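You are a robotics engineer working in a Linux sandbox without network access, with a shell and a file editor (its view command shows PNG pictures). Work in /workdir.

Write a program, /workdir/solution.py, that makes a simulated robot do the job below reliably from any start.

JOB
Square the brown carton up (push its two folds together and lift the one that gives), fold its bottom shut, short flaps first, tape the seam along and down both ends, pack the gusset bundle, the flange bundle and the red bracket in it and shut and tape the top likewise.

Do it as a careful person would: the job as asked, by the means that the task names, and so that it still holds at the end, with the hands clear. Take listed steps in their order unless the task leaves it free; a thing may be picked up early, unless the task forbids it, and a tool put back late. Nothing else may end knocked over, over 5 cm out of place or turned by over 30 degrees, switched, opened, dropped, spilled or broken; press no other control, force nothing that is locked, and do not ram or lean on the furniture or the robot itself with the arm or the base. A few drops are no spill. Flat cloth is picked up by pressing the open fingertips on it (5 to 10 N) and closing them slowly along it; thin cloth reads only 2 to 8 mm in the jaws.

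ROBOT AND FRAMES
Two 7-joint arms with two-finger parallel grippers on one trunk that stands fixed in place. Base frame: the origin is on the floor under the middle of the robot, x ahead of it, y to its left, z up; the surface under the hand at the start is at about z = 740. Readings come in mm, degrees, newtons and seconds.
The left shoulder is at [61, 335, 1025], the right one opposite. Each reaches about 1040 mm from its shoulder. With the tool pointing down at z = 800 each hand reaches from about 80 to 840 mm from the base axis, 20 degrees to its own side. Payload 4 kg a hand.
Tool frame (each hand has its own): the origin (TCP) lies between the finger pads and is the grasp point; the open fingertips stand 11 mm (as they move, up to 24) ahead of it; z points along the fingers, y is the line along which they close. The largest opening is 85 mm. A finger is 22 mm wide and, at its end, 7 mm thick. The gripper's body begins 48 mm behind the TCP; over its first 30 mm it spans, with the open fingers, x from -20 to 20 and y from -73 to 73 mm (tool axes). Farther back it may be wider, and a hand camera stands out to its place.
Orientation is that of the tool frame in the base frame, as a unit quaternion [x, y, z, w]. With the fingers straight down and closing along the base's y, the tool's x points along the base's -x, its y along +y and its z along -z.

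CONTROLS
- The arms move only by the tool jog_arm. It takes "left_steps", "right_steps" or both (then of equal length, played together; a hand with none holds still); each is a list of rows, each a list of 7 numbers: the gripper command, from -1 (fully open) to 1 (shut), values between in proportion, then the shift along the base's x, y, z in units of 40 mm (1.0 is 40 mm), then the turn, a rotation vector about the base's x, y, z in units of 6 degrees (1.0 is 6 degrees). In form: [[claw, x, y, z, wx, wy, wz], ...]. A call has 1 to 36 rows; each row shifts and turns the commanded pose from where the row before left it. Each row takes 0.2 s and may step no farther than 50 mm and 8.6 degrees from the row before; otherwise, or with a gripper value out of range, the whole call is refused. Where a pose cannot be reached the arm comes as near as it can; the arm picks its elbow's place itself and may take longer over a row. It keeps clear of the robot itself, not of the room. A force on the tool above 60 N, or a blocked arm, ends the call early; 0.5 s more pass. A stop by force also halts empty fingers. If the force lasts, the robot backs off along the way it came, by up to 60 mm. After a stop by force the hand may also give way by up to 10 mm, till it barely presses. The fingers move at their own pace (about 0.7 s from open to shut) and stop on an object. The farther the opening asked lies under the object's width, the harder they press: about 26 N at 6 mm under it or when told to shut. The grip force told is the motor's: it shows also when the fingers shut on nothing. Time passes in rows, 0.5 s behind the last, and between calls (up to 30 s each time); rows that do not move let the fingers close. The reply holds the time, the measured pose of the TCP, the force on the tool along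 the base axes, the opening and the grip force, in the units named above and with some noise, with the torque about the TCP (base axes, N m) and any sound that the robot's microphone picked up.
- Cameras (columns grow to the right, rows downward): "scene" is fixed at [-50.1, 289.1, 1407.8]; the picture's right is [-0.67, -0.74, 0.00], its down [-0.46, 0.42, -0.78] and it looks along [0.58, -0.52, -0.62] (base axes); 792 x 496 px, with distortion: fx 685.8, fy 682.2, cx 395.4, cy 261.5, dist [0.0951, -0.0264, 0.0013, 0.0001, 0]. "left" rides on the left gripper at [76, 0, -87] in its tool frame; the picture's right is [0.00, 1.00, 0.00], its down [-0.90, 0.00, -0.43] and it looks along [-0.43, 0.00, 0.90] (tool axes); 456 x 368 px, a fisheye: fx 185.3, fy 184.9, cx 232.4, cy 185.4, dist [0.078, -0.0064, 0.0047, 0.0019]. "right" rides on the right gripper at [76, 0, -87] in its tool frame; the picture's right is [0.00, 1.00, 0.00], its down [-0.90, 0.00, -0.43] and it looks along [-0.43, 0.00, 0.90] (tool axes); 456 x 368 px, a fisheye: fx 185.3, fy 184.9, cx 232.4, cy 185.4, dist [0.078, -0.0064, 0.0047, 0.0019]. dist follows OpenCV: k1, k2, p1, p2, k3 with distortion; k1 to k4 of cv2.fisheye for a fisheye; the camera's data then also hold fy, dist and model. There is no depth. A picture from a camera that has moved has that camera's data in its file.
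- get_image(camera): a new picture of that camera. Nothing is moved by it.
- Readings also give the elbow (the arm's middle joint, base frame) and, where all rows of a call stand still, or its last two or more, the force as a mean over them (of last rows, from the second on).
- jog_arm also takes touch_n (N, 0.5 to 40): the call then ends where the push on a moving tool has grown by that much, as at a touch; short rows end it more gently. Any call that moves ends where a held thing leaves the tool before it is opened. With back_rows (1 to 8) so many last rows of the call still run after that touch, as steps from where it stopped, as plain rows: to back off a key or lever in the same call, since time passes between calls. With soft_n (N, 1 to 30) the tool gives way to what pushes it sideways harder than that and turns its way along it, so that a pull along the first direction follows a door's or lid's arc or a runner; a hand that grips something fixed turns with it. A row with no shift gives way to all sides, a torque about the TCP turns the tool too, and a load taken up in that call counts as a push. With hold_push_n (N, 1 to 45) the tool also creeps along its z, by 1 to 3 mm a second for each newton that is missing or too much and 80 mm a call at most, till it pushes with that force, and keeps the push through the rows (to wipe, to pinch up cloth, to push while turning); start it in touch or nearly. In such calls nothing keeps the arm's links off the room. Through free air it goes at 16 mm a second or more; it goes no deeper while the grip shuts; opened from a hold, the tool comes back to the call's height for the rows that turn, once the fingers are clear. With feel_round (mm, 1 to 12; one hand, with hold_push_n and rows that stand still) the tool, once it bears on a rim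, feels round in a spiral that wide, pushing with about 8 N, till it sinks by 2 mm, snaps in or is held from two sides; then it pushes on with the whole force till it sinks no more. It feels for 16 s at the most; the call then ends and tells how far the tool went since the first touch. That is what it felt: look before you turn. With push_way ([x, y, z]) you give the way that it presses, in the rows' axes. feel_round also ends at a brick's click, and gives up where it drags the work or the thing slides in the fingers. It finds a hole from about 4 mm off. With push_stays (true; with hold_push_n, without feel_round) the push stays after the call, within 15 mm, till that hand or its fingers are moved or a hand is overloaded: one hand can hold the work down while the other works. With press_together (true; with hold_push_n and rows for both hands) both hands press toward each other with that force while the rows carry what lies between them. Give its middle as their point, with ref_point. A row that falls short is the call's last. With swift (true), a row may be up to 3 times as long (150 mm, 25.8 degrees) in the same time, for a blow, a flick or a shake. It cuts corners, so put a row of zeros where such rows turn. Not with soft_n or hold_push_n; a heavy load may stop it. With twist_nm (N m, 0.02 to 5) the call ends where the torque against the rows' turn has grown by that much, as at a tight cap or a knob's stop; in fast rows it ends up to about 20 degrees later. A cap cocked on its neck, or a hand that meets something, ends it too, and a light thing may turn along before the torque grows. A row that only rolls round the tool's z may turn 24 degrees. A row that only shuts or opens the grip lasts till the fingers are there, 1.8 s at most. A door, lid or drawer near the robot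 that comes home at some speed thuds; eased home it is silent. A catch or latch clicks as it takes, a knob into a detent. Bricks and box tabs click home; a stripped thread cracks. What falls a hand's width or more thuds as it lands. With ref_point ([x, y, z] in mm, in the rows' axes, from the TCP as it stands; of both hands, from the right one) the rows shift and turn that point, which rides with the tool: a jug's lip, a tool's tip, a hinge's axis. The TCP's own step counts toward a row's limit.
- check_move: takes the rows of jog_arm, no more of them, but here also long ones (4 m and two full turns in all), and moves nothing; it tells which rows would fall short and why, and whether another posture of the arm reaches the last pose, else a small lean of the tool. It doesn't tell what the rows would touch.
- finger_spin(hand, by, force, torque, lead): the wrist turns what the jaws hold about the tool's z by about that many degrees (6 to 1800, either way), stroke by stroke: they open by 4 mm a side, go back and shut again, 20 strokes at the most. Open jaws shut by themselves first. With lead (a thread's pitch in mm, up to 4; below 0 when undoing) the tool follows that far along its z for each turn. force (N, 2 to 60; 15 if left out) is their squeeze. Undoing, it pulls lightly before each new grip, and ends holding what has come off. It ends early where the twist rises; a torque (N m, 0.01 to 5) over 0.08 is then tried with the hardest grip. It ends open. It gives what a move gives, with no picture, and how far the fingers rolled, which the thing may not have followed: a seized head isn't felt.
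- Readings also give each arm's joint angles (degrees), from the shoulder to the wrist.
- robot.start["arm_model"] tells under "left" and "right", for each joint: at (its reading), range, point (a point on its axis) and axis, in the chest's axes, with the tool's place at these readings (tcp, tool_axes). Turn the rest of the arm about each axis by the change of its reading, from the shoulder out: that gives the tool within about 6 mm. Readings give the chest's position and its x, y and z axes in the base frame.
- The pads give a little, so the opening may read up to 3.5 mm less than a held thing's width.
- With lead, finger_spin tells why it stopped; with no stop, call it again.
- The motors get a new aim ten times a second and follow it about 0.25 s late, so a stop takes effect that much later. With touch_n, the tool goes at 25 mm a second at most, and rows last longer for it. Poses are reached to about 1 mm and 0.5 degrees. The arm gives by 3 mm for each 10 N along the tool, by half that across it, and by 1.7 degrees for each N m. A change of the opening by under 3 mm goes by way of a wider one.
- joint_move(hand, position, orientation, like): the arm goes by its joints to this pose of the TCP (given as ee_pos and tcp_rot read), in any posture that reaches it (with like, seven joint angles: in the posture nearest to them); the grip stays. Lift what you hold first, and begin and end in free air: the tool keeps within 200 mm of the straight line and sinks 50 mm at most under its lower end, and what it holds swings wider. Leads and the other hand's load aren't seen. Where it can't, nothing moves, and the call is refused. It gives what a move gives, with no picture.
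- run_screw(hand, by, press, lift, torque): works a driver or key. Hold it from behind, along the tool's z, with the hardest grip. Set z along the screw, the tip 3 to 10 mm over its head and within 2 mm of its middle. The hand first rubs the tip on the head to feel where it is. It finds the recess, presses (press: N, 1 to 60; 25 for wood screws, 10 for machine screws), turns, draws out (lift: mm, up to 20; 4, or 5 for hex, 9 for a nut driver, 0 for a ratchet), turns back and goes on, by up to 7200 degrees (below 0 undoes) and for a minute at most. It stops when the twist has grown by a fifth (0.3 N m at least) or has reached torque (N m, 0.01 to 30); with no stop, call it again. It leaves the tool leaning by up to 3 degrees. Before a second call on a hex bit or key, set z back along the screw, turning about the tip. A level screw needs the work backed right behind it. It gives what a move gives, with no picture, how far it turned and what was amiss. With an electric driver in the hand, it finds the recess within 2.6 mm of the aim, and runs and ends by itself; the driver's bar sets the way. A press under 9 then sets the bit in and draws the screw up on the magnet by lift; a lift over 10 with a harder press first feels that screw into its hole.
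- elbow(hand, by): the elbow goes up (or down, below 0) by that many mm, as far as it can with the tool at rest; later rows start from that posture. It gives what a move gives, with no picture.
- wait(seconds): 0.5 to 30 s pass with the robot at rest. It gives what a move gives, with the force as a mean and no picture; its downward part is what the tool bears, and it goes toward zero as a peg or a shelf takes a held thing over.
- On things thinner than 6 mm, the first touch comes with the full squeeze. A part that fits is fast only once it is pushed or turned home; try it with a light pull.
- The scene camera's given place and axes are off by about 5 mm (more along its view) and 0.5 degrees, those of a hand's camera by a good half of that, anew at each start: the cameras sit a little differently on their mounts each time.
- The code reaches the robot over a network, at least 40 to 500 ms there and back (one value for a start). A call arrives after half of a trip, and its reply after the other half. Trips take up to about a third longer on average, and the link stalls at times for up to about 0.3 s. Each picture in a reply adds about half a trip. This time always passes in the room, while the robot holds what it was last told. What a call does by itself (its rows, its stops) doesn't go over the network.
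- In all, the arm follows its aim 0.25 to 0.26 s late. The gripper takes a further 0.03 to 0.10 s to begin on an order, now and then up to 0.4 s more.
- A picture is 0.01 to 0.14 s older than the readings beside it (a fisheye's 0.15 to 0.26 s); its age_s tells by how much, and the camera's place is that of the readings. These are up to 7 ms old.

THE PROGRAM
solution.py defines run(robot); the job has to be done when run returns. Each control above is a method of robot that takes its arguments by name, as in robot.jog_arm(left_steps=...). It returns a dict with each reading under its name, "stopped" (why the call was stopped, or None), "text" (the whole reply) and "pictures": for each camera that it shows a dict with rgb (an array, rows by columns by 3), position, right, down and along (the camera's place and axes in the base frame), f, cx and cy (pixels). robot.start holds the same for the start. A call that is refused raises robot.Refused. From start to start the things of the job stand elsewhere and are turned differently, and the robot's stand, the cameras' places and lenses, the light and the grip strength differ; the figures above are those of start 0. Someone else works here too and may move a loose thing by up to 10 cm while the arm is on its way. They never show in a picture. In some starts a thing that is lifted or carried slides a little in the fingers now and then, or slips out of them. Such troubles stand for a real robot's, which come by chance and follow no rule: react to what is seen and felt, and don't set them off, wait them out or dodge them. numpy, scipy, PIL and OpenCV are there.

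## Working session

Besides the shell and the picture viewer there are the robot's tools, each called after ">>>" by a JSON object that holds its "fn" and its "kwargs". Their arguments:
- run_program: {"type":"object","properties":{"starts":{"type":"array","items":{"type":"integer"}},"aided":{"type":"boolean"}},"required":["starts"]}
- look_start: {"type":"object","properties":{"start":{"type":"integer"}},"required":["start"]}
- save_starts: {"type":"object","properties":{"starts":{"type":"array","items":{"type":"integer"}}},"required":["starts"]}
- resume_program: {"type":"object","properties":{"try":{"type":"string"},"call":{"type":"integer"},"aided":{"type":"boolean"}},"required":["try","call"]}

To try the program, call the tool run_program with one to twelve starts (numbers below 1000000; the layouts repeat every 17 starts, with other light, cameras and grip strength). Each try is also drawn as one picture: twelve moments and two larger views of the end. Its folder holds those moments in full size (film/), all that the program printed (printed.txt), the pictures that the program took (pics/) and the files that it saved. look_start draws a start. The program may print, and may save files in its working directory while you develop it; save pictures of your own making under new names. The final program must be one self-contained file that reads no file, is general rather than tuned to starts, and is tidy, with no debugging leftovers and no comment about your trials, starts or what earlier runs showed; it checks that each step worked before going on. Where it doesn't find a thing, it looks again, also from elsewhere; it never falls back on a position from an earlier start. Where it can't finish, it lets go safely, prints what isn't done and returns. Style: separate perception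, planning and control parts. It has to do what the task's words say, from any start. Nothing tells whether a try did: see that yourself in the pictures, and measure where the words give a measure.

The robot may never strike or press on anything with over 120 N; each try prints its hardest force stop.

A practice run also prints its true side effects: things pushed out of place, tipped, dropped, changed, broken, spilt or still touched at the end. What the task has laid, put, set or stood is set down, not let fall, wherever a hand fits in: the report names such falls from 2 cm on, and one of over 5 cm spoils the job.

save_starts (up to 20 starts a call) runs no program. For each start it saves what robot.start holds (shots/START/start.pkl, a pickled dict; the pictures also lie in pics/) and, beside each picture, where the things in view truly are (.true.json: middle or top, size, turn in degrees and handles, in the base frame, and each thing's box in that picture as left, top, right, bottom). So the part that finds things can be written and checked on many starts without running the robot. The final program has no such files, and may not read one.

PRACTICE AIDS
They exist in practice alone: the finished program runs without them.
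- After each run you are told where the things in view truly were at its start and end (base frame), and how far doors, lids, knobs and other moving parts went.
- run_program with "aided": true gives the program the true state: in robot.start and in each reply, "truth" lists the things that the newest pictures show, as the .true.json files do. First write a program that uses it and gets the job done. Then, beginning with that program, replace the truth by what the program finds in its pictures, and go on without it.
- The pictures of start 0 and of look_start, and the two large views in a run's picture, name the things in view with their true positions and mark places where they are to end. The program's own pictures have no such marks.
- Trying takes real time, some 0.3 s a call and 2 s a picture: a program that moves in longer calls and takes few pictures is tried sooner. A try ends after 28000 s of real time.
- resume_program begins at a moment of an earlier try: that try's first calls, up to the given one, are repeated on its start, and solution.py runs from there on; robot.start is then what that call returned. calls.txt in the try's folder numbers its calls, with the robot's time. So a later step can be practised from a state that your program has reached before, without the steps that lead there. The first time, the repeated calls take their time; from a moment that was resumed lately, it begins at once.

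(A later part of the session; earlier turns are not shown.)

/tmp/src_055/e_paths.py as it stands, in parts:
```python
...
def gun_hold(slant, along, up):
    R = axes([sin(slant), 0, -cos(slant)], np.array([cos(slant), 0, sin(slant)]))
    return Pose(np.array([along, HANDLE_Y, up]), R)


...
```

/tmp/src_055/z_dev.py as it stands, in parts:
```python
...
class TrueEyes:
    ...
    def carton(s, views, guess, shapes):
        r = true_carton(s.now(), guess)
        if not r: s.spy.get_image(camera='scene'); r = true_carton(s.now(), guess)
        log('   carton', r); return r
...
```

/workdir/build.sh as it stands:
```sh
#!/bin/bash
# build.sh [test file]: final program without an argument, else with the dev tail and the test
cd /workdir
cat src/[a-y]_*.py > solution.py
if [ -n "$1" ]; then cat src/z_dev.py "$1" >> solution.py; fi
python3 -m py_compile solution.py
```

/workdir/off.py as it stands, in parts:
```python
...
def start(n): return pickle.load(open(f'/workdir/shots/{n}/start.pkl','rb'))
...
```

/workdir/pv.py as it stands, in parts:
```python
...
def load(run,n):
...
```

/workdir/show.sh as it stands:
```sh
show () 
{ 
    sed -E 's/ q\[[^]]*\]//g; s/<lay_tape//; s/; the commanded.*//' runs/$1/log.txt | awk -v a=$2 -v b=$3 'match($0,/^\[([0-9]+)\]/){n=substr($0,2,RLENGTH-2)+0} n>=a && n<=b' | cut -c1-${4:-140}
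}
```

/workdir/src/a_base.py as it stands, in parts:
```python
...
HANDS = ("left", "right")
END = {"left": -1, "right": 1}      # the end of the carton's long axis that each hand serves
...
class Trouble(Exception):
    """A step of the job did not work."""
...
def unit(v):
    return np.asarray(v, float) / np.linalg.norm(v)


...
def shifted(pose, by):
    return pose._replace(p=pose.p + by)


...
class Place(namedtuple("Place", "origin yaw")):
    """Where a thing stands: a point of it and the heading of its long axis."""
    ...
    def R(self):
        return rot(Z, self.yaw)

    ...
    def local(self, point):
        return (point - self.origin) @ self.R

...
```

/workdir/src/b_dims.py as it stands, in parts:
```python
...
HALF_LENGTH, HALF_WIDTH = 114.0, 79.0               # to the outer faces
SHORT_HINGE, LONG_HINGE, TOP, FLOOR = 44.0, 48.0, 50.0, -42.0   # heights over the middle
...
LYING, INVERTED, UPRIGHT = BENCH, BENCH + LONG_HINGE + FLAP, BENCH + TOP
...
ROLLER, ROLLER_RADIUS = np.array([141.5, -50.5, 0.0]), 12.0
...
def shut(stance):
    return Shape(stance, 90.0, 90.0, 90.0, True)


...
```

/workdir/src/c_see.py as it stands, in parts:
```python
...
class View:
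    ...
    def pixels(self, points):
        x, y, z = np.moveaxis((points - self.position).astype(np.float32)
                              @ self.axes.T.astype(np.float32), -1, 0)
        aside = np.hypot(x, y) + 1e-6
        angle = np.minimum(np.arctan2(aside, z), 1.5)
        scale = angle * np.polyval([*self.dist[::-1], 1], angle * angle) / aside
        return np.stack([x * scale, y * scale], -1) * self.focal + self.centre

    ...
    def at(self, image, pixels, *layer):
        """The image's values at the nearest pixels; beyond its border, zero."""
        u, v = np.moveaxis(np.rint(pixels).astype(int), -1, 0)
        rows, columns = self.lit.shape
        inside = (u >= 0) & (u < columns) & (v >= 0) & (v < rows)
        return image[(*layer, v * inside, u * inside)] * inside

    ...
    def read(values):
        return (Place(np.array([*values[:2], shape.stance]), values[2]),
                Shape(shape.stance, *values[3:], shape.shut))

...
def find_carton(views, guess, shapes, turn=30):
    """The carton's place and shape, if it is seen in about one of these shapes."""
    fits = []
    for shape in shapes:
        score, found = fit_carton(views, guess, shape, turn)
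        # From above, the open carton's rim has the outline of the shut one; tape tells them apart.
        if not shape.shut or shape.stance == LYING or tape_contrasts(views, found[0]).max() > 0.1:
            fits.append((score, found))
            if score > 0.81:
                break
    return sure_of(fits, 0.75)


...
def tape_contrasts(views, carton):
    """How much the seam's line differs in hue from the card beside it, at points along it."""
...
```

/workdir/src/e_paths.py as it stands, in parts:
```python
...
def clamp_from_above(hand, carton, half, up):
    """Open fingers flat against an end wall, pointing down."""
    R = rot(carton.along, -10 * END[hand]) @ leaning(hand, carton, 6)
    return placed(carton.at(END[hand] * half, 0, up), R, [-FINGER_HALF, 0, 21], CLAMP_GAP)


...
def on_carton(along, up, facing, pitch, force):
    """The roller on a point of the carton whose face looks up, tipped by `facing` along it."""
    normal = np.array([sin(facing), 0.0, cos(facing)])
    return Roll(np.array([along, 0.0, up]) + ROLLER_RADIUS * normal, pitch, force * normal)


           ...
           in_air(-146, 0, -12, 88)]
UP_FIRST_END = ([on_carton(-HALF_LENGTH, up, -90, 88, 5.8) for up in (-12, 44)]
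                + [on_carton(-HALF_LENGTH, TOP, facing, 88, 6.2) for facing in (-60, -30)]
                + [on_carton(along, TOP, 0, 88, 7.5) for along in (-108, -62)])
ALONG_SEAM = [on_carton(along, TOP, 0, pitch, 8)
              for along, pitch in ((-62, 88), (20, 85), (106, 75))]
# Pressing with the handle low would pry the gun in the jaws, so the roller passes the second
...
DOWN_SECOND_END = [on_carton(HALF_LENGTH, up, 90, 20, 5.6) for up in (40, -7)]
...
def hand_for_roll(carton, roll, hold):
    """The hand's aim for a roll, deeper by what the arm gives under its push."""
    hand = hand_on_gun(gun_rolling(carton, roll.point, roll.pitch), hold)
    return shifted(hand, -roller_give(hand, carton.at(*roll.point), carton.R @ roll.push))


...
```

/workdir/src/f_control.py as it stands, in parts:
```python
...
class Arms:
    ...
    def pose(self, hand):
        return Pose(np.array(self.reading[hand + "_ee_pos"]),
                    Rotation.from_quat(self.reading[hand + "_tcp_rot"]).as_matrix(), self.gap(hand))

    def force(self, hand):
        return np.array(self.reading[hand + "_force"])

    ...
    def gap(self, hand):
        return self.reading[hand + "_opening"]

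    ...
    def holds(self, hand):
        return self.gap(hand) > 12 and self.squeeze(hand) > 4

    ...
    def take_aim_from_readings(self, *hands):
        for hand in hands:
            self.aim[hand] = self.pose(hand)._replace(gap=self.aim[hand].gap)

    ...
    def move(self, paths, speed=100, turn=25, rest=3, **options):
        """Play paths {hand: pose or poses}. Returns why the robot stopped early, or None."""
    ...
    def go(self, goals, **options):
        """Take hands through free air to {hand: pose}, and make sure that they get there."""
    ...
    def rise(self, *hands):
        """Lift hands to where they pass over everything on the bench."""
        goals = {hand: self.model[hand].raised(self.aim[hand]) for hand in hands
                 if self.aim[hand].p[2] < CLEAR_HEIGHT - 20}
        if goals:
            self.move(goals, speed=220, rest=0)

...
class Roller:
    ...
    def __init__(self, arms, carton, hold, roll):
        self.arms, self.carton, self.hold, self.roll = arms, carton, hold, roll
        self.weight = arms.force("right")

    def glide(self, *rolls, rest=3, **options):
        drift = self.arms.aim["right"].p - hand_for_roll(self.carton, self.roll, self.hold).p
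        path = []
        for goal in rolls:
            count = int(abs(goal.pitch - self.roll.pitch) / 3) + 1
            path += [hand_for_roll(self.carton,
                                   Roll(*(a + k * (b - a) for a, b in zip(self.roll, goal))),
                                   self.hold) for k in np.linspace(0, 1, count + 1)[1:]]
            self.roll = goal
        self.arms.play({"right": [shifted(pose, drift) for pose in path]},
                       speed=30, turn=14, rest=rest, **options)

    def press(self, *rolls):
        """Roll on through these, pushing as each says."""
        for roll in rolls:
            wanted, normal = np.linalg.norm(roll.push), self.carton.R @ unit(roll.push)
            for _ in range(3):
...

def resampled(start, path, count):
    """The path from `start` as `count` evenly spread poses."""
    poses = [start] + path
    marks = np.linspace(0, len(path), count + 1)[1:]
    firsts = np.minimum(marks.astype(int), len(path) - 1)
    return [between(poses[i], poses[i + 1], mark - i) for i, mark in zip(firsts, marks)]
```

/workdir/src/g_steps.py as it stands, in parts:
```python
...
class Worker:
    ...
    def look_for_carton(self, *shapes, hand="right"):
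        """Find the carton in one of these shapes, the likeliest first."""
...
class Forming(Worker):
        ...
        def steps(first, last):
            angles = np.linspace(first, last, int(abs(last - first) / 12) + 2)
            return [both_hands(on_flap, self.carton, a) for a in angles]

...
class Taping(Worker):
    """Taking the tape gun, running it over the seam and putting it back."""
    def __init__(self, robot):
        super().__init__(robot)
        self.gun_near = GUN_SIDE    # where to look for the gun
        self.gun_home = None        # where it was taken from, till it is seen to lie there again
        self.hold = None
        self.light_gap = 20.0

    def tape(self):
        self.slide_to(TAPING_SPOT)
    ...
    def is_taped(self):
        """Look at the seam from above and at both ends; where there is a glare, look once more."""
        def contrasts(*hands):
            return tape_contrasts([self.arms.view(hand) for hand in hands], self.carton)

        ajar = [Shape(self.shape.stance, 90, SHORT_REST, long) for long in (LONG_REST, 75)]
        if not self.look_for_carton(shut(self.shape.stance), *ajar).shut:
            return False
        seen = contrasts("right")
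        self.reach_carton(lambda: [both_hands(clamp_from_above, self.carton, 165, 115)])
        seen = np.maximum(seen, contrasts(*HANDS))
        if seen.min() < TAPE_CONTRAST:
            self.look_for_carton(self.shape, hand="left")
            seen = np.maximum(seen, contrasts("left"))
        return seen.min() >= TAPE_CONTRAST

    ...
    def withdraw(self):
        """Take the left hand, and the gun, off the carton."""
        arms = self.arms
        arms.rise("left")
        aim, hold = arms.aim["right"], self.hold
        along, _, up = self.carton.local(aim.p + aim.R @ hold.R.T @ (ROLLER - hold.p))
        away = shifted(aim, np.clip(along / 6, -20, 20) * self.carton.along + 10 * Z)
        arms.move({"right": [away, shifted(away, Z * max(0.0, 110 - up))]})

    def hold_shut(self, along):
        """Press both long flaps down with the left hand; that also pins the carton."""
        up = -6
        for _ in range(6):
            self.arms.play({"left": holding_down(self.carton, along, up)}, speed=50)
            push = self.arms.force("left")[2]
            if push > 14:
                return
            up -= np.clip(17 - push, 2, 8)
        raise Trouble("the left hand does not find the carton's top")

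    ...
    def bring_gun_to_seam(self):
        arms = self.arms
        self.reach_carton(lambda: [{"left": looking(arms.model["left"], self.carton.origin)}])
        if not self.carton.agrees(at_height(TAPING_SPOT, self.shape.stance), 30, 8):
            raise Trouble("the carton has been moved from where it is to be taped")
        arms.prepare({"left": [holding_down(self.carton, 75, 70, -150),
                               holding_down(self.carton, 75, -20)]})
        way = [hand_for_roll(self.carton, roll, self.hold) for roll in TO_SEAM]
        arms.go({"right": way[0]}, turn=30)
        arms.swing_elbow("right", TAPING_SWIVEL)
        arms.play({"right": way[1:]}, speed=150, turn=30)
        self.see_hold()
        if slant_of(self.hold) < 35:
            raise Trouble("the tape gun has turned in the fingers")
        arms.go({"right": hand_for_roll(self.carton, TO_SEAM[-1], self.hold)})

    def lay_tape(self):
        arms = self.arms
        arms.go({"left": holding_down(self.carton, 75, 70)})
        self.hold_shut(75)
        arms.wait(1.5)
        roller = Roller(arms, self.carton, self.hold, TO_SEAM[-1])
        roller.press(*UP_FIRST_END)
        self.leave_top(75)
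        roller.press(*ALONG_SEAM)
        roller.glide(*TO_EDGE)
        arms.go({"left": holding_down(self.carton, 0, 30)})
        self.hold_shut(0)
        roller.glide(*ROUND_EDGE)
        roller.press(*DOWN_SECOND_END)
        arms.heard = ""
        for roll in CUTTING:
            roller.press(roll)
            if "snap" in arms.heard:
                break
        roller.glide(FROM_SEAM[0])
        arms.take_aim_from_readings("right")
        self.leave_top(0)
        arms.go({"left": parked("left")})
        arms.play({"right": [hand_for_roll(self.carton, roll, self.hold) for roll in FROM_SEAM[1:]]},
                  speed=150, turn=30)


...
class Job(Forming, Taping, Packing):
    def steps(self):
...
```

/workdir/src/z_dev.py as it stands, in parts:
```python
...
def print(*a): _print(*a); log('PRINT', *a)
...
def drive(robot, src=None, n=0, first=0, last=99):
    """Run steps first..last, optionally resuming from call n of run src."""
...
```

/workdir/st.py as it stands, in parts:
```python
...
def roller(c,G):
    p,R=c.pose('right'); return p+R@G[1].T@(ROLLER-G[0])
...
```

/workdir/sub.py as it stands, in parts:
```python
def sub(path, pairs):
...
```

View /workdir/runs/058_start39/film/07_340s.png

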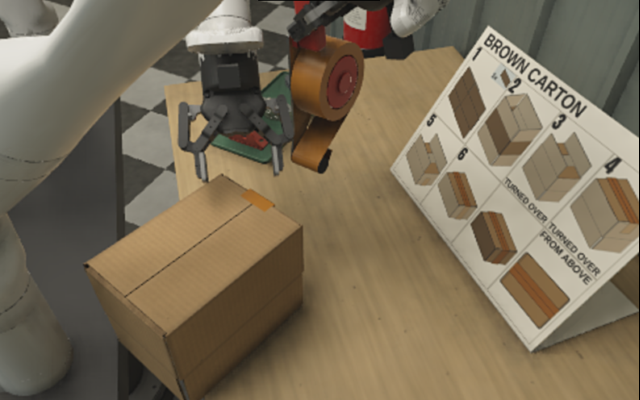

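```bash
cd /workdir; cat > /tmp/e.py <<'E'
import sys; sys.path.insert(0,'/workdir')
from sub import sub
sub('src/c_see.py',[
("""        # From above, the open carton's rim has the outline of the shut one; tape tells them apart.
        if not shape.shut or shape.stance == LYING or tape_contrasts(views, found[0]).max() > 0.1:
""","""        # From above, the open carton's rim has the outline of the shut one; tape tells them apart.
        doubtful = shape.shut and shape.stance != LYING and len(shapes) > 1
        if not doubtful or tape_contrasts(views, found[0]).max() > 0.1:
""")])
sub('src/e_paths.py',[
(("UP_FIRST_END = (","ALONG_SEAM = ["),
"""# The long flaps end short of the end wall, so the roller climbs the first edge in two steps.
UP_FIRST_END = [on_carton(-HALF_LENGTH, -12, -90, 88, 5.8), on_carton(-HALF_LENGTH, 42, -90, 88, 5.8),
                on_carton(-HALF_LENGTH, 45, -55, 88, 5.8), on_carton(-107, TOP, -40, 88, 5.8),
                on_carton(-104, TOP, -25, 88, 6), on_carton(-90, TOP, -15, 88, 6.8),
                on_carton(-62, TOP, 0, 88, 7.5)]
"""),
("for along, pitch in ((-62, 88), (20, 85), (106, 75))]","for along, pitch in ((-62, 88), (-10, 86), (45, 82), (106, 75))]"),
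])
sub('src/f_control.py',[
("""        self.weight = arms.force("right")
""","""        self.weight, self.gap = arms.force("right"), arms.gap("right")

    def drift(self, hand):
        return hand.p - hand_for_roll(self.carton, self.roll, self.hold).p
"""),
("""        drift = self.arms.aim["right"].p - hand_for_roll(self.carton, self.roll, self.hold).p
        path = []
""","""        drift, path = self.drift(self.arms.aim["right"]), []
"""),
("""                       speed=30, turn=14, rest=rest, **options)
""","""                       speed=30, turn=14, rest=rest, **options)
        if abs(self.arms.gap("right") - self.gap) > 6:
            raise Trouble("the tape gun has given way in the fingers")
        if np.linalg.norm(self.drift(self.arms.pose("right"))) > 28:
            raise Trouble("the roller does not meet the carton where it should")
"""),
("""                    break


def resampled""","""                    break
            else:
                raise Trouble("the roller does not bear on the carton")


def resampled"""),
])
sub('src/g_steps.py',[
("""        self.light_gap = 20.0
""","""        self.light_gap = 20.0
        self.taped = set()          # the stances in which a strip has been laid in one piece
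"""),
("""        if not self.look_for_carton(shut(self.shape.stance), *ajar).shut:
            return False
""","""        shape = self.look_for_carton(shut(self.shape.stance), *ajar)
        if not (shape.shut and shape.stance in self.taped):
            return False
"""),
("self.carton, 165, 115)])","self.carton, 130, 150)])"),
(("""        \"\"\"Take the left hand, and the gun, off""","    def hold_shut"),
'''        """Take the gun off the carton, and then the left hand that may be pinning it."""
        arms, hold = self.arms, self.hold
        arms.take_aim_from_readings("right")
        aim = arms.aim["right"]
        along, _, up = self.carton.local(aim.p + aim.R @ hold.R.T @ (ROLLER - hold.p))
        away = shifted(aim, np.clip(along / 6, -20, 20) * self.carton.along + 10 * Z)
        arms.move({"right": [away, shifted(away, Z * max(0.0, 110 - up))]}, speed=60)
        arms.rise("left")

'''),
("""        arms.go({"right": way[0]}, turn=30)
        arms.swing_elbow""","""        arms.go({"right": way[0]}, turn=30)
        if not arms.holds("right"):
            raise Trouble("the tape gun has slipped out of the hand")
        arms.swing_elbow"""),
("""        roller.press(*UP_FIRST_END)
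""","""        arms.heard = ""
        roller.press(*UP_FIRST_END)
"""),
("""        roller.press(*DOWN_SECOND_END)
        arms.heard = ""
""","""        roller.press(*DOWN_SECOND_END)
        if "snap" not in arms.heard:
            self.taped.add(self.shape.stance)
        arms.heard = ""
"""),
])
E
python3 /tmp/e.py; cat sub.py; cat > /tmp/a.py <<'E'
exec(open('/workdir/pv.py').read())
v=load('058_start37',152); v2=load('058_start37',153); c=v.guess
for h,w in zip(HANDS,(v,v2)):
    P0=clamp_from_above(h,c,165,115); P=clamp_from_above(h,c,130,150)
    w.position=w.position+P.p-P0.p
    for down in (12,24,36):
        pt=c.at(END[h]*HALF_LENGTH,0,TOP-down); px=w.pixels(pt+np.outer([-50,0,50],c.across)); print(h,down,px.round().tolist(),w.at(w.free,px),unit(w.position-pt)@(END[h]*c.along))
for r in UP_FIRST_END: print(r.point, r.push, hand_for_roll(Place(np.zeros(3),0),r,gun_hold(44,-52,0)).p)
E
python3 /tmp/a.py
```

```text
def sub(path, pairs):
    s=open(path).read()
    for a,b in pairs:
        if isinstance(a,tuple):
            i=s.index(a[0]); j=s.index(a[1],i) if a[1] else len(s); s=s[:i]+b+s[j:]
        else:
            assert s.count(a)==1,(path,a,s.count(a)); s=s.replace(a,b)
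    open(path,'w').write(s)
left 12 [[180.0, 183.0], [220.0, 180.0], [258.0, 176.0]] [ True  True  True] 0.4955626092991906
left 24 [[180.0, 178.0], [218.0, 175.0], [255.0, 172.0]] [ True  True  True] 0.47424038690872844
left 36 [[181.0, 174.0], [217.0, 171.0], [253.0, 168.0]] [ True  True  True] 0.4544302714449338
right 12 [[256.0, 174.0], [218.0, 177.0], [179.0, 181.0]] [ True  True  True] 0.4818550948415315
right 24 [[253.0, 170.0], [217.0, 173.0], [179.0, 176.0]] [ True  True  True] 0.46132097014455026
right 36 [[251.0, 167.0], [216.0, 169.0], [180.0, 172.0]] [ True  True  True] 0.44224756701637
[-126.    0.  -12.] [-5.8  0.   0. ] [-144.8    0.   183.4]
[-126.    0.   42.] [-5.8  0.   0. ] [-144.8    0.   237.4]
[-123.8    0.    51.9] [-4.8  0.   3.3] [-144.5   -0.2  246.3]
[-114.7    0.    59.2] [-3.7  0.   4.4] [-136.9   -0.3  253.2]
[-109.1    0.    60.9] [-2.5  0.   5.4] [-132.9   -0.4  254.5]
[-93.1   0.   61.6] [-1.8  0.   6.6] [-118.1   -0.5  254.8]
[-62.   0.  62.] [0.  0.  7.5] [-89.4  -0.6 254.7]
```

```bash
cd /workdir; . show.sh; show 058_start43 96 130 120; grep -E "^(59|60|11[0-9]) " runs/058_start43/calls.txt runs/058_start39/calls.txt
```

```text
[96] lay_tape<tape 318s | l [365 -263 1006] F[-0.3 0.5 -0.7] g85/0 
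[97] hold_shut 321s | l [366 -263 935] F[0. -1. 8.7] g86/1 
[98] hold_shut 323s | l [366 -263 928] F[0. -1.6 9.9] g86/1 
[99] hold_shut 325s | l [367 -264 928] F[0.1 0.4 20. ] g86/1 
[100] lay_tape<tape wait 327s | l [367 -264 928] F[0.1 0.6 19.8] g86/0 | r [560 -118 1053] F[0.9 -0.5 -5.1] g22/21 
[101] press 330s | r [539 -137 1056] F[3.4 2.2 -4.5] g22/20 
[102] press 332s | r [538 -137 1056] F[5. 3.7 -3.1] g22/20 
[103] press 335s | r [536 -138 1114] F[4.5 2.9 -1. ] g22/21 !! heard: rip, rip
[104] press 338s | r [532 -142 1122] F[2.4 2.4 2.4] g22/21 
[105] press 340s | r [529 -144 1123] F[0.6 2.1 2.6] g22/21 
[106] press 342s | r [523 -149 1123] F[1.1 1. 4.3] g22/20 
[107] press 345s | r [488 -178 1123] F[-0.2 0.4 2.1] g22/21 !! heard: rip, rip
[108] leave_top 347s | l [366 -262 966] F[0.3 -0.2 -0.3] g85/0 
[109] leave_top 350s | l [283 -162 996] F[0.5 -0.4 -0.3] g85/0 
[110] press 352s | r [488 -178 1123] F[0. 1. 3.7] g22/20 
[111] press 357s | r [416 -238 1124] F[0.6 1. 3.2] g22/20 !! heard: rip, rip
[112] press 364s | r [323 -317 1123] F[-0.4 -0.1 2.9] g22/20 !! heard: rip, rip, rip
[113] lay_tape<tape 371s | r [216 -406 1048] F[-0.1 0.2 -4.2] g22/21 
[114] lay_tape<tape 374s | l [423 -214 966] F[0.5 0.1 0.2] g85/0 
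[115] hold_shut 376s | l [423 -214 930] F[-0.4 0.4 0.2] g85/0 
[116] hold_shut 377s | l [424 -215 928] F[0.2 0.9 10.3] g86/0 
[117] hold_shut 379s | l [425 -216 928] F[0.4 1.6 19. ] g86/0 
[118] lay_tape<tape 384s | r [184 -432 998] F[-0.9 0. -4. ] g22/20 
[119] press 386s | r [198 -419 1000] F[0.3 0.4 -3.4] g22/21 
[120] press 388s | r [198 -420 1001] F[-3.6 -2.7 -3.1] g22/20 !! heard: rip
[121] press 391s | r [200 -418 954] F[-3. -3.1 -4.4] g22/20 
[122] press 396s | r [237 -387 1013] F[-2.7 -1.6 -3.5] g22/20 
[123] press 398s | r [238 -386 1013] F[-4.3 -2.3 -2.6] g22/20 
[124] press 401s | r [247 -380 1021] F[-1.1 -2. -4.2] g22/21 
[125] press 402s | r [248 -379 1022] F[-2.6 -2.4 -3.6] g22/21 
[126] press 405s | r [256 -372 1029] F[-2.1 -1.9 -3.5] g22/21 !! heard: snap
[127] press 407s | r [256 -371 1029] F[-3.9 -4.6 -3.2] g22/21 
[128] lay_tape<tape 410s | r [222 -400 1019] F[-0.7 -0.4 -4.1] g22/21 
[129] leave_top 412s | l [422 -215 966] F[-0.2 -0.7 -0.5] g85/0 
[130] leave_top 415s | l [340 -114 995] F[-0.1 1. 0. ] g85/0 
runs/058_start43/calls.txt:59 224.2 s get_image
runs/058_start43/calls.txt:60 231.0 s joint_move
runs/058_start43/calls.txt:110 352.0 s jog_arm
runs/058_start43/calls.txt:111 357.0 s jog_arm
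runs/058_start43/calls.txt:112 363.6 s jog_arm
runs/058_start43/calls.txt:113 371.4 s jog_arm
runs/058_start43/calls.txt:114 373.6 s jog_arm
runs/058_start43/calls.txt:115 375.7 s jog_arm
runs/058_start43/calls.txt:116 377.4 s jog_arm
runs/058_start43/calls.txt:117 378.9 s jog_arm
runs/058_start43/calls.txt:118 383.5 s jog_arm
runs/058_start43/calls.txt:119 385.7 s jog_arm
runs/058_start39/calls.txt:59 219.3 s get_image
runs/058_start39/calls.txt:60 226.0 s joint_move
runs/058_start39/calls.txt:110 344.8 s jog_arm
runs/058_start39/calls.txt:111 346.7 s jog_arm
runs/058_start39/calls.txt:112 348.6 s jog_arm
runs/058_start39/calls.txt:113 353.4 s jog_arm
runs/058_start39/calls.txt:114 355.3 s jog_arm
runs/058_start39/calls.txt:115 357.2 s jog_arm
runs/058_start39/calls.txt:116 363.7 s jog_arm
runs/058_start39/calls.txt:117 369.9 s jog_arm
runs/058_start39/calls.txt:118 370.9 s jog_arm
runs/058_start39/calls.txt:119 374.4 s jog_arm
```

```bash
cd /workdir; cat > t.py <<'E'
def run(robot):
    t = robot.start['t']
    if t < 1: return drive(robot)
    if abs(t - 219.3) < 1: return drive(robot, '058_start39', 59, 4)
    old = Taping.tape
    def tape(self):
        Taping.tape = old
        self.withdraw(); raise Trouble('test of withdrawing')
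    Taping.tape = tape
    put = Taping.put_gun_down
    def skip(self): Taping.put_gun_down = put
    Taping.put_gun_down = skip
    drive(robot, '058_start43', 111, 4)
E
./build.sh t.py
```

```text
(no output)
```

>>> {"fn": "resume_program", "kwargs": {"try": "058_start39", "call": 59, "aided": true}}

```text
start 39: the program ran to its end; ended at 1947 s after 682 calls; force stops 0; side effects: none; picture: runs/059_start39/film.png
truly, at the start (base frame, mm): gusset bundle middle [555.0, 228.0, 754.0], turned 137.0 degrees; brown carton inside top [451.0, -157.0, 818.0], turned -108.0 degrees; flange bundle middle [491.0, 158.0, 757.0], turned 137.0 degrees; red bracket middle [427.0, 88.0, 763.0], turned 137.0 degrees; brown carton back wall middle [443.0, -312.0, 751.0], turned to 178.0 degrees (shut 90.0, open 0.0); brown carton back top flap middle [525.0, -339.0, 751.0], turned to 0.0 degrees (shut 90.0, open 0.0); brown carton right wall middle [432.0, -346.0, 744.0], turned to 2.0 degrees (shut 90.0, open 0.0); brown carton back bottom flap middle [361.0, -285.0, 751.0], turned to 0.0 degrees (shut 90.0, open 0.0); brown carton right top flap middle [510.0, -371.0, 744.0], turned to -0.0 degrees (shut 90.0, open 0.0); brown carton right bottom flap middle [354.0, -319.0, 744.0], turned to -0.0 degrees (shut 90.0, open 0.0); brown carton front top flap middle [573.0, -197.0, 742.0], turned to 0.0 degrees (shut 90.0, open 0.0); brown carton left wall middle [502.0, -137.0, 748.0], turned to 2.0 degrees (shut 90.0, open 0.0); brown carton front bottom flap middle [409.0, -142.0, 742.0], turned to 0.0 degrees (shut 90.0, open 0.0); brown carton left top flap middle [580.0, -163.0, 748.0], turned to 0.0 degrees (shut 90.0, open 0.0); brown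 carton left bottom flap middle [424.0, -110.0, 748.0], turned to 0.0 degrees (shut 90.0, open 0.0); green goods tray middle [491.0, 158.0, 745.0], turned 137.0 degrees
truly, at the end (base frame, mm): brown carton middle [476.0, -281.0, 790.0], turned -140.0 degrees; brown carton back top flap middle [402.0, -192.0, 838.0], turned to 90.3 degrees (shut 90.0, open 0.0); brown carton right top flap middle [370.0, -268.0, 834.0], turned to 90.0 degrees (shut 90.0, open 0.0); brown carton front top flap middle [451.0, -251.0, 838.0], turned to 90.3 degrees (shut 90.0, open 0.0); brown carton left top flap middle [483.0, -174.0, 834.0], turned to 90.0 degrees (shut 90.0, open 0.0); brown carton back wall middle [378.0, -162.0, 790.0], turned to 90.1 degrees (shut 90.0, open 0.0); brown carton right wall middle [340.0, -292.0, 790.0], turned to 89.9 degrees (shut 90.0, open 0.0); brown carton left wall middle [513.0, -150.0, 790.0], turned to 89.9 degrees (shut 90.0, open 0.0); green goods tray middle [491.0, 158.0, 745.0], turned 137.0 degrees; red tape gun middle [443.0, -498.0, 769.0], turned -18.0 degrees
truly, parts that move: brown carton back wall turns from 90 (shut) to 0 (open) degrees: 178 at the start, 45 to 178 on the way, 90.1 at the end; brown carton back top flap turns from 90 (shut) to 0 (open) degrees: 0 at the start, 0 to 90.4 on the way, 90.3 at the end; brown carton right wall turns from 90 (shut) to 0 (open) degrees: 2 at the start, 2 to 135 on the way, 89.9 at the end; brown carton back bottom flap turns from 90 (shut) to 0 (open) degrees: 0 at the start, 0 to 90.8 on the way, 90 at the end; brown carton right top flap turns from 90 (shut) to 0 (open) degrees: -0 at the start, -0 to 141.9 on the way, 90 at the end; brown carton right bottom flap turns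 from 90 (shut) to 0 (open) degrees: -0 at the start, -0 to 160.6 on the way, 89.7 at the end; brown carton front top flap turns from 90 (shut) to 0 (open) degrees: 0 at the start, -3.4 to 90.4 on the way, 90.3 at the end; brown carton left wall turns from 90 (shut) to 0 (open) degrees: 2 at the start, 2 to 135 on the way, 89.9 at the end
Trying to tape the bottom: the roller does not bear on the carton.
Not yet done: tape the bottom.
Not yet done: tape the top.
Not yet done: tape the top.
Trying to tape the top: the roller does not bear on the carton.
Not yet done: tape the top.
Not yet done: tape the top.
Not yet done: tape the top.
Not done: tape the top, put the tape gun back after the top.
```

```bash
cd /workdir; ls runs | tail -4; ls -la --time-style=full-iso runs/059_start39 | head -20; grep -E "^===|@|PRINT" runs/059_start39/log.txt | cut -c1-170 | head -120
```

```text
058_start42
058_start43
058_start50
059_start39
total 1824
drwxr-xr-x  6 agent agent    4096 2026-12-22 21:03:00.246201908 +0000 .
drwxr-xr-x 70 agent agent    4096 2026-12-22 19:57:22.598378744 +0000 ..
-rw-r--r--  1 agent agent   15311 1970-01-01 00:00:00.000000000 +0000 calls.txt
drwxr-xr-x  2 agent agent    4096 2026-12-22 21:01:37.422205628 +0000 ds
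drwxr-xr-x  2 agent agent    4096 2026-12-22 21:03:00.178201911 +0000 film
-rw-r--r--  1 agent agent 1628880 1970-01-01 00:00:00.000000000 +0000 film.png
-rw-r--r--  1 agent agent   74539 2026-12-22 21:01:38.230205592 +0000 log.txt
drwxr-xr-x  2 agent agent   12288 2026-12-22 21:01:37.407767788 +0000 pics
-rw-r--r--  1 agent agent     363 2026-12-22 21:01:38.230205592 +0000 printed.txt
-rw-r--r--  1 agent agent   85682 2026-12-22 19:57:22.602147331 +0000 solution.py
drwxr-xr-x  2 agent agent   20480 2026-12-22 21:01:38.230205592 +0000 st
=== step 4 tape the bottom from call 59
   @64 carton [[0.95]] [ 448 -193  864] -90.3 [88 88 55  0]  ERR [0 0 0] 0.7 [87 97 53]
   @74 gun [[0.96]] [ 461 -503  769] -14.2  ERR [2 1 0] -0.2 tilt 0
   @78 gun [[1.0]] [ 461 -503  769] -14.5  ERR [2 1 0] -0.5 tilt 0
   @86 hold [[0.99, 0.99]] (42.2, array([-52.3, -17.5,  -4. ])) TRUE 42.5 [-51.8 -17.4  -1.7]
   @88 carton [[0.81]] [ 427 -223  864] -141.2 [90 71 54  0] 
   @95 hold [[0.97, 0.97]] (41.9, array([-51.9, -17.5,  -4. ])) TRUE 42.3 [-51.8 -17.1  -1.6]
PRINT Trying to tape the bottom: the roller does not bear on the carton.
   @131 hold [[0.98, 0.98]] (41.0, array([-53.1, -17.5,  -3.3])) TRUE 41.7 [-51.7 -17.2  -2.1]
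   @138 gun [[1.0]] [ 459 -503  769] -15.2  ERR [2 1 0] -0.2 tilt 0
   @141 carton [[0.9]] [ 427 -220  864] -141.4 [90 90 90  1]  ERR [-2  0  0] -0.4 [90 98 91]
   @142 tape [26 21 16  9  7 17 10  3  3  4  5  0  0  0  0  0  0]
   @147 carton [[0.88]] [ 425 -221  864] -140.8 [90 90 90  1]  ERR [0 0 0] 0.2 [90 98 91]
   @150 tape [15  0  0  0  0  0  0  0  0  0 30 23 21 21 28 25 24]
   @154 carton [[0.88]] [ 427 -222  864] -140.9 [89 90 90  1]  ERR [-1  2  0] 0.1 [90 98 91]
   @155 tape [29 28 29 28 22 11  5  2  1  3  5  0  0  0  0  0  0]
PRINT Not yet done: tape the bottom.
=== step 4 tape the bottom from call 155
   @157 gun [[0.98]] [ 460 -503  769] -15.1  ERR [2 2 0] -0.1 tilt 0
   @161 gun [[1.0]] [ 459 -503  769] -15.1  ERR [1 1 0] -0.1 tilt 0
   @168 hold [[0.99, 0.81]] (44.3, array([-51.8, -17.5,  -3.1])) TRUE 44.5 [-52.  -17.9  -0.5]
   @170 carton [[0.88]] [ 428 -222  864] -140.8 [89 90 90  1]  ERR [-2  2  0] 0.2 [90 98 91]
   @177 hold [[0.97, 0.84]] (44.2, array([-52.1, -17.5,  -2.7])) TRUE 44.3 [-52.2 -17.6  -0.1]
   @218 hold [[0.98, 0.83]] (43.2, array([-53.6, -17.5,  -0.9])) TRUE 43.2 [-51.9 -16.9  -0.3]
   @225 gun [[1.0]] [ 454 -502  769] -15.5  ERR [2 1 0] -0.5 tilt 0
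   @229 carton [[0.89]] [ 427 -220  864] -141.3 [90 90 90  1]  ERR [-3  0  0] -0.3 [90 98 91]
   @230 tape [26 22 17  9  7 19 14  5  6  6 10  0  0  0  0  0  0]
   @235 carton [[0.88]] [ 425 -222  864] -140.7 [90 90 90  1]  ERR [0 1 0] 0.3 [90 98 91]
   @238 tape [15  0  0  0  0  0  0  0  0  0 31 23 21 21 27 25 24]
=== step 5 put the tape gun back after the bottom from call 238
=== step 6 turn it over from call 238
   @243 carton [[0.96]] [ 426 -222  864] -140.2 [90 90 90  1]  ERR [0 1 0] 0.8 [90 98 91]
   @256 carton [[0.91]] [ 440 -194  864] -89.7 [90 90 90  1]  ERR [0 0 0] 0.3 [90 98 91]
   @267 carton [[0.89]] [ 446 -194  790] -89.9 [90  3  2  0]  ERR [-1  3  0] 0.1 [90  1  1]
=== step 7 pack the gusset bundle from call 267
   @271 gusset bundle [[0.97]] [557 229 745] 137.3  ERR [-1 -2 -9] 0.3 tilt 0
   @274 gusset bundle [[0.99]] [553 229 745] 137.8  ERR [ 2  1 -9] 0.8 tilt 0
   @280 carton [[0.87]] [ 446 -193  790] -89.7 [91  4  2  0]  ERR [-1  3  0] 0.3 [90  1  1]
   @289 carton [[0.9]] [ 452 -194  790] -90.1 [90  3  1  0]  ERR [-2  4  0] -0.1 [90  1  0]
   @290 area grey 2972
=== step 8 pack the flange bundle from call 290
   @292 flange bundle [[0.99]] [494 159 745] -43.0  ERR [ -2  -3 -12] 0.0 tilt 0
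   @295 flange bundle [[1.0]] [494 157 745] -42.4  ERR [ -3  -1 -12] 0.6 tilt 0
   @302 carton [[0.88]] [ 450 -193  790] -90.0 [92  3  0  0]  ERR [-3  2  0] -0.0 [90  1  0]
   @311 carton [[0.89]] [ 453 -194  790] -90.3 [90  3  1  0]  ERR [-2  5  0] -0.3 [90  1  0]
   @312 area grey 6070
=== step 9 pack the red bracket from call 312
   @314 red bracket [[0.96]] [432  91 745] 137.1  ERR [ -2  -6 -18] 0.1 tilt 0
   @318 red bracket [[1.0]] [424  90 745] 137.4  ERR [  3   1 -18] 0.4 tilt 0
   @324 carton [[0.86]] [ 450 -194  790] -90.2 [91  4  0  0]  ERR [-2  3  0] -0.2 [90  1  0]
   @333 carton [[0.88]] [ 452 -194  790] -90.3 [91  3  1  0]  ERR [-2  4  0] -0.3 [90  1  0]
   @334 area red 3238
=== step 10 fold the short top flaps from call 334
   @338 carton [[0.96]] [ 449 -195  790] -89.5 [89 -1  1  0]  ERR [-1  1  0] 0.5 [90  1  0]
   @347 carton [[0.94]] [ 451 -194  790] -90.4 [90 88  1  0]  ERR [-2  3  0] -0.4 [90 87  0]
=== step 11 fold the long top flaps from call 347
   @351 carton [[0.88]] [ 449 -195  790] -90.4 [90 91  1  0]  ERR [-1  1  0] -0.4 [90 87  0]
   @360 carton [[0.82]] [ 450 -194  790] -90.3 [90 73 55  0]  ERR [-2  2  0] -0.3 [90 88 53]
=== step 12 tape the top from call 360
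   @364 carton [[0.94]] [ 449 -196  790] -89.2 [91 73 55  0]  ERR [0 1 0] 0.8 [90 88 53]
   @374 gun [[0.99]] [ 455 -501  769] -15.4  ERR [2 1 0] -0.4 tilt 0
   @378 gun [[1.0]] [ 454 -502  769] -15.5  ERR [2 1 0] -0.5 tilt 0
   @385 hold [[0.97, 0.82]] (44.7, array([-53.1, -17.5,  -2.1])) TRUE 44.2 [-52.3 -17.4   0.2]
   @387 carton [[0.79]] [ 428 -220  790] -140.5 [90 64 54  0]  ERR [-2  3  0] 0.5 [90 88 53]
   @394 hold [[0.96, 0.82]] (44.5, array([-52.7, -17.5,  -2.6])) TRUE 44.3 [-52.2 -17.6   0.4]
   @438 hold [[0.97, 0.83]] (44.0, array([-53.5, -17.5,  -2. ])) TRUE 43.8 [-52.1 -16.8  -0.5]
   @445 gun [[1.0]] [ 452 -501  769] -15.9  ERR [2 1 0] -0.9 tilt 0
   @449 carton [[0.91]] [ 428 -217  790] -140.5 [90 90 90  1]  ERR [-4  0  0] 0.5 [90 90 90]
PRINT Not yet done: tape the top.
=== step 12 tape the top from call 449
   @451 gun [[0.99]] [ 453 -500  769] -15.7  ERR [3 2 0] -0.7 tilt 0
   @455 gun [[1.0]] [ 452 -501  769] -15.8  ERR [2 1 0] -0.8 tilt 0
   @462 hold [[0.98, 0.96]] (42.6, array([-52.1, -17.5,  -4. ])) TRUE 42.2 [-51.6 -17.7  -1.4]
   @464 carton [[0.86]] [ 429 -220  790] -140.5 [90 90 90  1]  ERR [-3  3  0] 0.5 [90 90 90]
   @471 hold [[0.97, 0.97]] (42.4, array([-52.5, -17.5,  -3.7])) TRUE 42.8 [-52.5 -16.9  -1.3]
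   @511 hold [[0.98, 0.98]] (41.6, array([-52.8, -17.5,  -3.4])) TRUE 41.6 [-51.9 -16.7  -1.7]
   @518 gun [[1.0]] [ 450 -499  769] -16.4  ERR [2 2 0] -0.4 tilt 0
   @522 carton [[0.91]] [ 428 -217  790] -140.5 [90 90 90  1]  ERR [-3 -1  0] 0.5 [90 90 90]
PRINT Not yet done: tape the top.
=== step 12 tape the top from call 522
   @524 gun [[0.98]] [ 451 -499  769] -16.3  ERR [3 2 0] -0.3 tilt 0
   @528 gun [[1.0]] [ 450 -499  769] -16.2  ERR [2 1 0] -0.2 tilt 0
   @535 hold [[0.98, 0.81]] (43.9, array([-54.4, -17.5,  -2.8])) TRUE 43.9 [-53.4 -17.   -0.5]
   @537 carton [[0.86]] [ 430 -221  790] -140.4 [90 90 90  1]  ERR [-2  3  0] 0.6 [90 90 90]
   @544 hold [[0.97, 0.82]] (43.9, array([-53.7, -17.5,  -3.5])) TRUE 43.4 [-53.2 -17.4  -0.6]
PRINT Trying to tape the top: the roller does not bear on the carton.
   @581 hold [[0.97, 0.92]] (43.0, array([-54.6, -17.5,  -2.5])) TRUE 43.4 [-53.5 -17.3  -1.3]
   @588 gun [[1.0]] [ 448 -499  769] -16.9  ERR [2 2 0] 0.1 tilt 0
   @591 carton [[0.9]] [ 428 -218  790] -140.6 [90 90 90  1]  ERR [-3  0  0] 0.4 [90 90 90]
PRINT Not yet done: tape the top.
=== step 12 tape the top from call 591
   @594 gun [[0.99]] [ 449 -499  769] -16.9  ERR [2 2 0] 0.1 tilt 0
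   @598 gun [[1.0]] [ 448 -499  769] -17.1  ERR [2 1 0] -0.1 tilt 0
   @605 hold [[0.98, 0.83]] (44.7, array([-54.3, -17.5,  -1.9])) TRUE 44.8 [-53.8 -17.3   0.3]
   @607 carton [[0.84]] [ 430 -221  790] -140.4 [90 90 90  1]  ERR [-2  3  0] 0.6 [90 90 90]
   @615 hold [[0.97, 0.83]] (44.5, array([-54.5, -17.5,  -2.1])) TRUE 44.7 [-54.4 -17.   -0.5]
   @655 hold [[0.97, 0.84]] (43.9, array([-55. , -17.5,  -1.7])) TRUE 44.5 [-53.9 -16.9  -0.2]
   @662 gun [[1.0]] [ 446 -498  769] -17.6  ERR [2 2 0] -0.6 tilt 0
   @666 carton [[0.91]] [ 428 -218  790] -140.5 [90 90 90  1]  ERR [-3 -1  0] -0.5 [90 90 90]
PRINT Not yet done: tape the top.
=== step 12 tape the top from call 666
   @668 gun [[0.99]] [ 447 -498  769] -17.5  ERR [2 2 0] -0.5 tilt 0
   @672 gun [[1.0]] [ 446 -498  769] -17.5  ERR [2 2 0] -0.5 tilt 0
   @679 hold [[0.97, 0.97]] (46.1, array([-53.6, -17.5,  -1.7])) TRUE 46.0 [-53.1 -17.6   0.8]
   @681 carton [[0.85]] [ 430 -222  790] -140.2 [90 90 90  1]  ERR [-2  3  0] -0.2 [90 90 90]
   @688 hold [[0.96, 0.96]] (46.1, array([-53. , -17.5,  -2. ])) TRUE 45.9 [-52.8 -17.5   1. ]
   @728 hold [[0.97, 0.97]] (46.6, array([-52.9, -17.5,  -3. ])) TRUE 45.4 [-53.2 -17.    0.9]
   @735 gun [[1.0]] [ 445 -498  769] -18.4  ERR [2 1 0] -0.4 tilt 0
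   @739 carton [[0.9]] [ 428 -219  790] -140.3 [90 90 90  1]  ERR [-3  0  0] -0.3 [90 90 90]
PRINT Not yet done: tape the top.
PRINT Not done: tape the top, put the tape gun back after the top.
```

```bash
cd /workdir; . show.sh; show 059_start39 100 129 120; echo; show 059_start39 399 436 120; echo; grep -E "snap" runs/059_start39/log.txt | sed -E 's/ q\[[^]]*\]//g' | cut -c1-130; show 059_start39 560 578 120
```

```text
[100] hold_shut 319s | l [371 -263 928] F[-0.6 1.3 20.8] g86/2 
[101] lay_tape<tape wait 321s | l [371 -263 928] F[-0.7 1.1 20.4] g86/1 | r [561 -111 1045] F[-0.9 -0.3 -4.7] g22/23 
[102] press 324s | r [536 -132 1048] F[3.7 3.5 -3.4] g22/23 
[103] press 327s | r [534 -133 1102] F[3.8 3.1 -4.9] g22/22 !! heard: rip
[104] press 329s | r [531 -134 1111] F[4. 2.6 -0.7] g23/23 !! heard: rip
[105] press 331s | r [525 -139 1119] F[2.9 1.2 2.5] g23/23 
[106] press 333s | r [521 -143 1120] F[1.1 1. 3.7] g22/23 
[107] press 336s | r [509 -152 1119] F[0.7 0.3 5. ] g22/23 !! heard: rip
[108] press 338s | r [487 -170 1119] F[0.6 0. 3.2] g22/22 !! heard: rip
[109] leave_top 340s | l [369 -260 965] F[0. 0. 0.7] g85/0 
[110] leave_top 343s | l [289 -159 996] F[0.4 0.4 0.5] g85/0 
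[111] press 345s | r [487 -170 1119] F[0.1 0. 3.6] g22/23 
[112] press 348s | r [441 -208 1120] F[0.8 0.3 2.8] g22/22 !! heard: rip, rip
[113] press 352s | r [387 -251 1121] F[0.6 0.4 3.7] g22/22 !! heard: rip, rip
[114] press 357s | r [320 -306 1120] F[0.7 -0.7 3. ] g22/23 !! heard: rip, rip
[115] lay_tape<tape 365s | r [214 -389 1048] F[0.6 -0.5 -4.4] g22/23 
[116] lay_tape<tape 367s | l [428 -213 967] F[-0.1 -0.2 0.1] g85/0 
[117] hold_shut 369s | l [428 -213 931] F[0.3 0.3 -0.6] g85/0 
[118] hold_shut 370s | l [429 -213 928] F[-0.1 1. 7.6] g86/1 
[119] hold_shut 372s | l [429 -214 928] F[-0.5 1.1 17.4] g86/2 
[120] lay_tape<tape 376s | r [183 -414 1000] F[0.4 0.9 -4.1] g22/22 
[121] press 379s | r [194 -404 1003] F[-2.7 -2.9 -3.8] g22/22 !! heard: rip
[122] press 380s | r [195 -404 1003] F[-5.1 -5. -2.8] g22/22 
[123] press 384s | r [195 -404 955] F[-4.9 -3.1 -2.7] g22/23 !! heard: rip
[124] press 389s | r [233 -374 1012] F[-2.8 -1.4 -4.3] g22/22 
[125] press 391s | r [233 -374 1012] F[-2.8 -2.7 -2.6] g22/22 
[126] press 392s | r [233 -374 1012] F[-2.8 -1.6 -4.6] g22/23 
[127] withdraw<tape 396s | r [220 -386 1140] F[1.1 -0.2 -4.4] g22/22 !! heard: snap
[128] withdraw<tape 398s | l [427 -214 1077] F[0.1 0.5 0.7] g85/0 
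PRINT Trying to tape the bottom: the roller does not bear on the carton.
[129] put_gun_down 402s | r [430 -511 979] F[0.2 0. -4.7] g22/23 

[399] hold_shut 1093s | l [372 -260 856] F[0.6 -1.7 9.4] g86/1 
[400] hold_shut 1095s | l [372 -261 854] F[-0.2 1.9 17.9] g86/1 
[401] lay_tape<tape wait 1097s | l [372 -261 854] F[0. 1.3 17.5] g86/2 | r [559 -109 971] F[-0.7 -0.8 -3.9] g22/23 
[402] press 1100s | r [536 -128 974] F[4.6 3.6 -5.4] g22/22 !! heard: rip
[403] press 1103s | r [535 -130 1028] F[3.3 4. -5.1] g22/23 !! heard: rip, snap, rip
[404] press 1105s | r [532 -131 1038] F[4.1 2.8 0.6] g22/22 !! heard: rip
[405] press 1107s | r [526 -135 1045] F[2.9 2.1 1.2] g22/22 
[406] press 1109s | r [522 -139 1046] F[0. 1.2 3.3] g22/23 
[407] press 1111s | r [511 -148 1046] F[0.9 -0.6 4.6] g22/22 !! heard: rip
[408] press 1114s | r [489 -166 1046] F[1.1 0.5 5. ] g22/22 !! heard: rip
[409] leave_top 1116s | l [368 -260 893] F[0.8 0.2 0.4] g85/0 
[410] leave_top 1119s | l [288 -160 924] F[1.2 0. -0.1] g85/0 
[411] press 1120s | r [489 -166 1046] F[0.3 -0.1 3.5] g22/22 
[412] press 1124s | r [443 -204 1047] F[0.9 0.9 3.8] g22/22 !! heard: rip, rip
[413] press 1128s | r [389 -249 1048] F[-0.4 0.9 3.9] g22/23 !! heard: rip, rip
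[414] press 1133s | r [322 -305 1042] F[-1.3 -1.2 3.1] g22/22 !! heard: rip, rip
[415] lay_tape<tape 1141s | r [218 -393 970] F[-3.2 -2.1 2.7] g22/23 
[416] lay_tape<tape 1143s | l [429 -212 892] F[0.4 0.1 -0.6] g85/0 
[417] hold_shut 1145s | l [428 -210 857] F[-0.4 -0.3 -0.1] g85/0 
[418] hold_shut 1146s | l [428 -211 855] F[-1.8 3.7 7.3] g86/1 
[419] hold_shut 1148s | l [428 -211 854] F[-1.7 6. 19. ] g86/0 
[420] lay_tape<tape 1152s | r [187 -417 920] F[-1. 0.1 -4.2] g22/23 
[421] press 1154s | r [199 -408 922] F[-2.2 -3.8 -3.7] g22/23 
[422] press 1156s | r [199 -407 922] F[-4.3 -4. -2.5] g22/23 !! heard: rip
[423] press 1160s | r [199 -407 875] F[-4. -4.1 -3. ] g22/23 !! heard: rip, snap, rip
[424] press 1164s | r [236 -376 933] F[-2.6 -2.8 -3.6] g22/23 
[425] press 1166s | r [237 -376 933] F[-3.4 -2.1 -3.7] g22/23 
[426] press 1168s | r [237 -375 932] F[-4.2 -2.3 -4.4] g22/23 
[427] press 1171s | r [245 -369 941] F[-2.3 -2.4 -3.3] g22/23 
[428] press 1172s | r [246 -368 941] F[-3.1 -2.3 -2.4] g22/23 
[429] press 1174s | r [246 -368 941] F[-4.3 -3.9 -2.3] g22/22 
[430] press 1177s | r [254 -361 948] F[-1.5 -2.2 -4.1] g22/22 !! heard: snap
[431] press 1179s | r [254 -361 948] F[-4.2 -2.3 -2.7] g22/22 
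[432] lay_tape<tape 1182s | r [220 -390 938] F[-0.2 -0.4 -4.1] g22/23 
[433] leave_top 1184s | l [428 -211 893] F[0.2 -0.2 -0.1] g85/0 
[434] leave_top 1186s | l [347 -112 923] F[0.2 0.5 1.1] g85/0 
[435] lay_tape<tape 1191s | l [400 144 1076] F[-0.1 0.1 -0.3] g85/0 
[436] lay_tape<tape 1194s | r [321 -501 1013] F[-0.1 -0.1 -4.3] g22/22 

[127] withdraw<tape 396s | r [220 -386 1140] F[1.1 -0.2 -4.4] g22/22 !! heard: snap
[211] press<lay_tape 601s | r [251 -361 1027] F[-2.5 -2.6 -4.2] g22/22 !! heard: snap
[403] press<lay_tape 1103s | r [535 -130 1028] F[3.3 4. -5.1] g22/23 !! heard: rip, snap, rip
[423] press<lay_tape 1160s | r [199 -407 875] F[-4. -4.1 -3. ] g22/23 !! heard: rip, snap, rip
[430] press<lay_tape 1177s | r [254 -361 948] F[-1.5 -2.2 -4.1] g22/22 !! heard: snap
[479] press<lay_tape 1290s | r [535 -129 1029] F[3.8 3. -3.7] g23/23 !! heard: snap, rip
[498] press<lay_tape 1345s | r [199 -406 875] F[-4.9 -3.7 -2.9] g22/23 !! heard: rip, snap, rip
[504] press<lay_tape 1360s | r [254 -362 947] F[-3. -3.3 -2.6] g22/23 !! heard: snap
[553] press<lay_tape 1476s | r [533 -128 1032] F[3.8 2.1 -5.2] g22/22 !! heard: snap, rip
[573] press<lay_tape 1532s | r [198 -407 876] F[-4.6 -2.8 -3.6] g22/22 !! heard: rip, snap, rip
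[577] withdraw<tape 1545s | r [222 -387 1067] F[-0.5 0.2 -4.3] g22/22 !! heard: snap
[624] press<lay_tape 1651s | r [536 -131 1032] F[4. 3. -5.4] g22/22 !! heard: snap, rip, rip
[644] press<lay_tape 1707s | r [199 -410 877] F[-5.1 -3.3 -2.1] g22/23 !! heard: rip, snap, rip
[648] press<lay_tape 1719s | r [253 -365 950] F[-4. -2.6 -3.6] g22/23 !! heard: snap
[696] press<lay_tape 1831s | r [536 -131 1031] F[4.4 2.7 -4.6] g22/23 !! heard: snap, rip
[716] press<lay_tape 1888s | r [201 -411 876] F[-3.6 -3.5 -3.2] g22/22 !! heard: rip, snap, rip
[720] press<lay_tape 1899s | r [254 -366 949] F[-2.5 -2.2 -2.2] g22/22 !! heard: snap
[560] leave_top 1491s | l [289 -158 921] F[0.1 0.3 -0.1] g85/0 
[561] press 1493s | r [487 -167 1048] F[0. 0.2 3.7] g22/22 
[562] press 1497s | r [441 -205 1048] F[0. 0.3 5.8] g22/22 !! heard: rip, rip
[563] press 1501s | r [387 -250 1049] F[0.5 -0.1 3.7] g22/22 !! heard: rip, rip
[564] press 1506s | r [320 -306 1042] F[-1.6 -1.2 5.1] g22/22 !! heard: rip, rip
[565] lay_tape<tape 1513s | r [215 -394 970] F[-3.7 -3.6 -0.8] g22/22 
[566] lay_tape<tape 1516s | l [430 -210 892] F[0. 0.2 0.1] g85/0 
[567] hold_shut 1518s | l [430 -210 855] F[0.1 0. 1.2] g85/0 
[568] hold_shut 1519s | l [430 -210 855] F[0.7 1.6 9.7] g86/0 
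[569] hold_shut 1520s | l [431 -210 854] F[-2.9 6. 21.6] g86/0 
[570] lay_tape<tape 1525s | r [185 -418 920] F[0.1 -0.3 -4.3] g22/22 
[571] press 1527s | r [198 -408 924] F[-3.4 -2.7 -3.6] g22/23 !! heard: rip
[572] press 1529s | r [198 -407 923] F[-4. -3.6 -2.4] g22/22 
[573] press 1532s | r [198 -407 876] F[-4.6 -2.8 -3.6] g22/22 !! heard: rip, snap, rip
[574] press 1537s | r [236 -376 934] F[-2.7 -2. -3.1] g22/22 
[575] press 1539s | r [236 -376 934] F[-3.5 -2.8 -1.7] g22/22 
[576] press 1541s | r [236 -375 933] F[-3.1 -2. -3. ] g22/23 
[577] withdraw<tape 1545s | r [222 -387 1067] F[-0.5 0.2 -4.3] g22/22 !! heard: snap
[578] withdraw<tape 1547s | l [431 -210 1075] F[0.4 0.2 0. ] g85/0 
PRINT Trying to tape the top: the roller does not bear on the carton.
```

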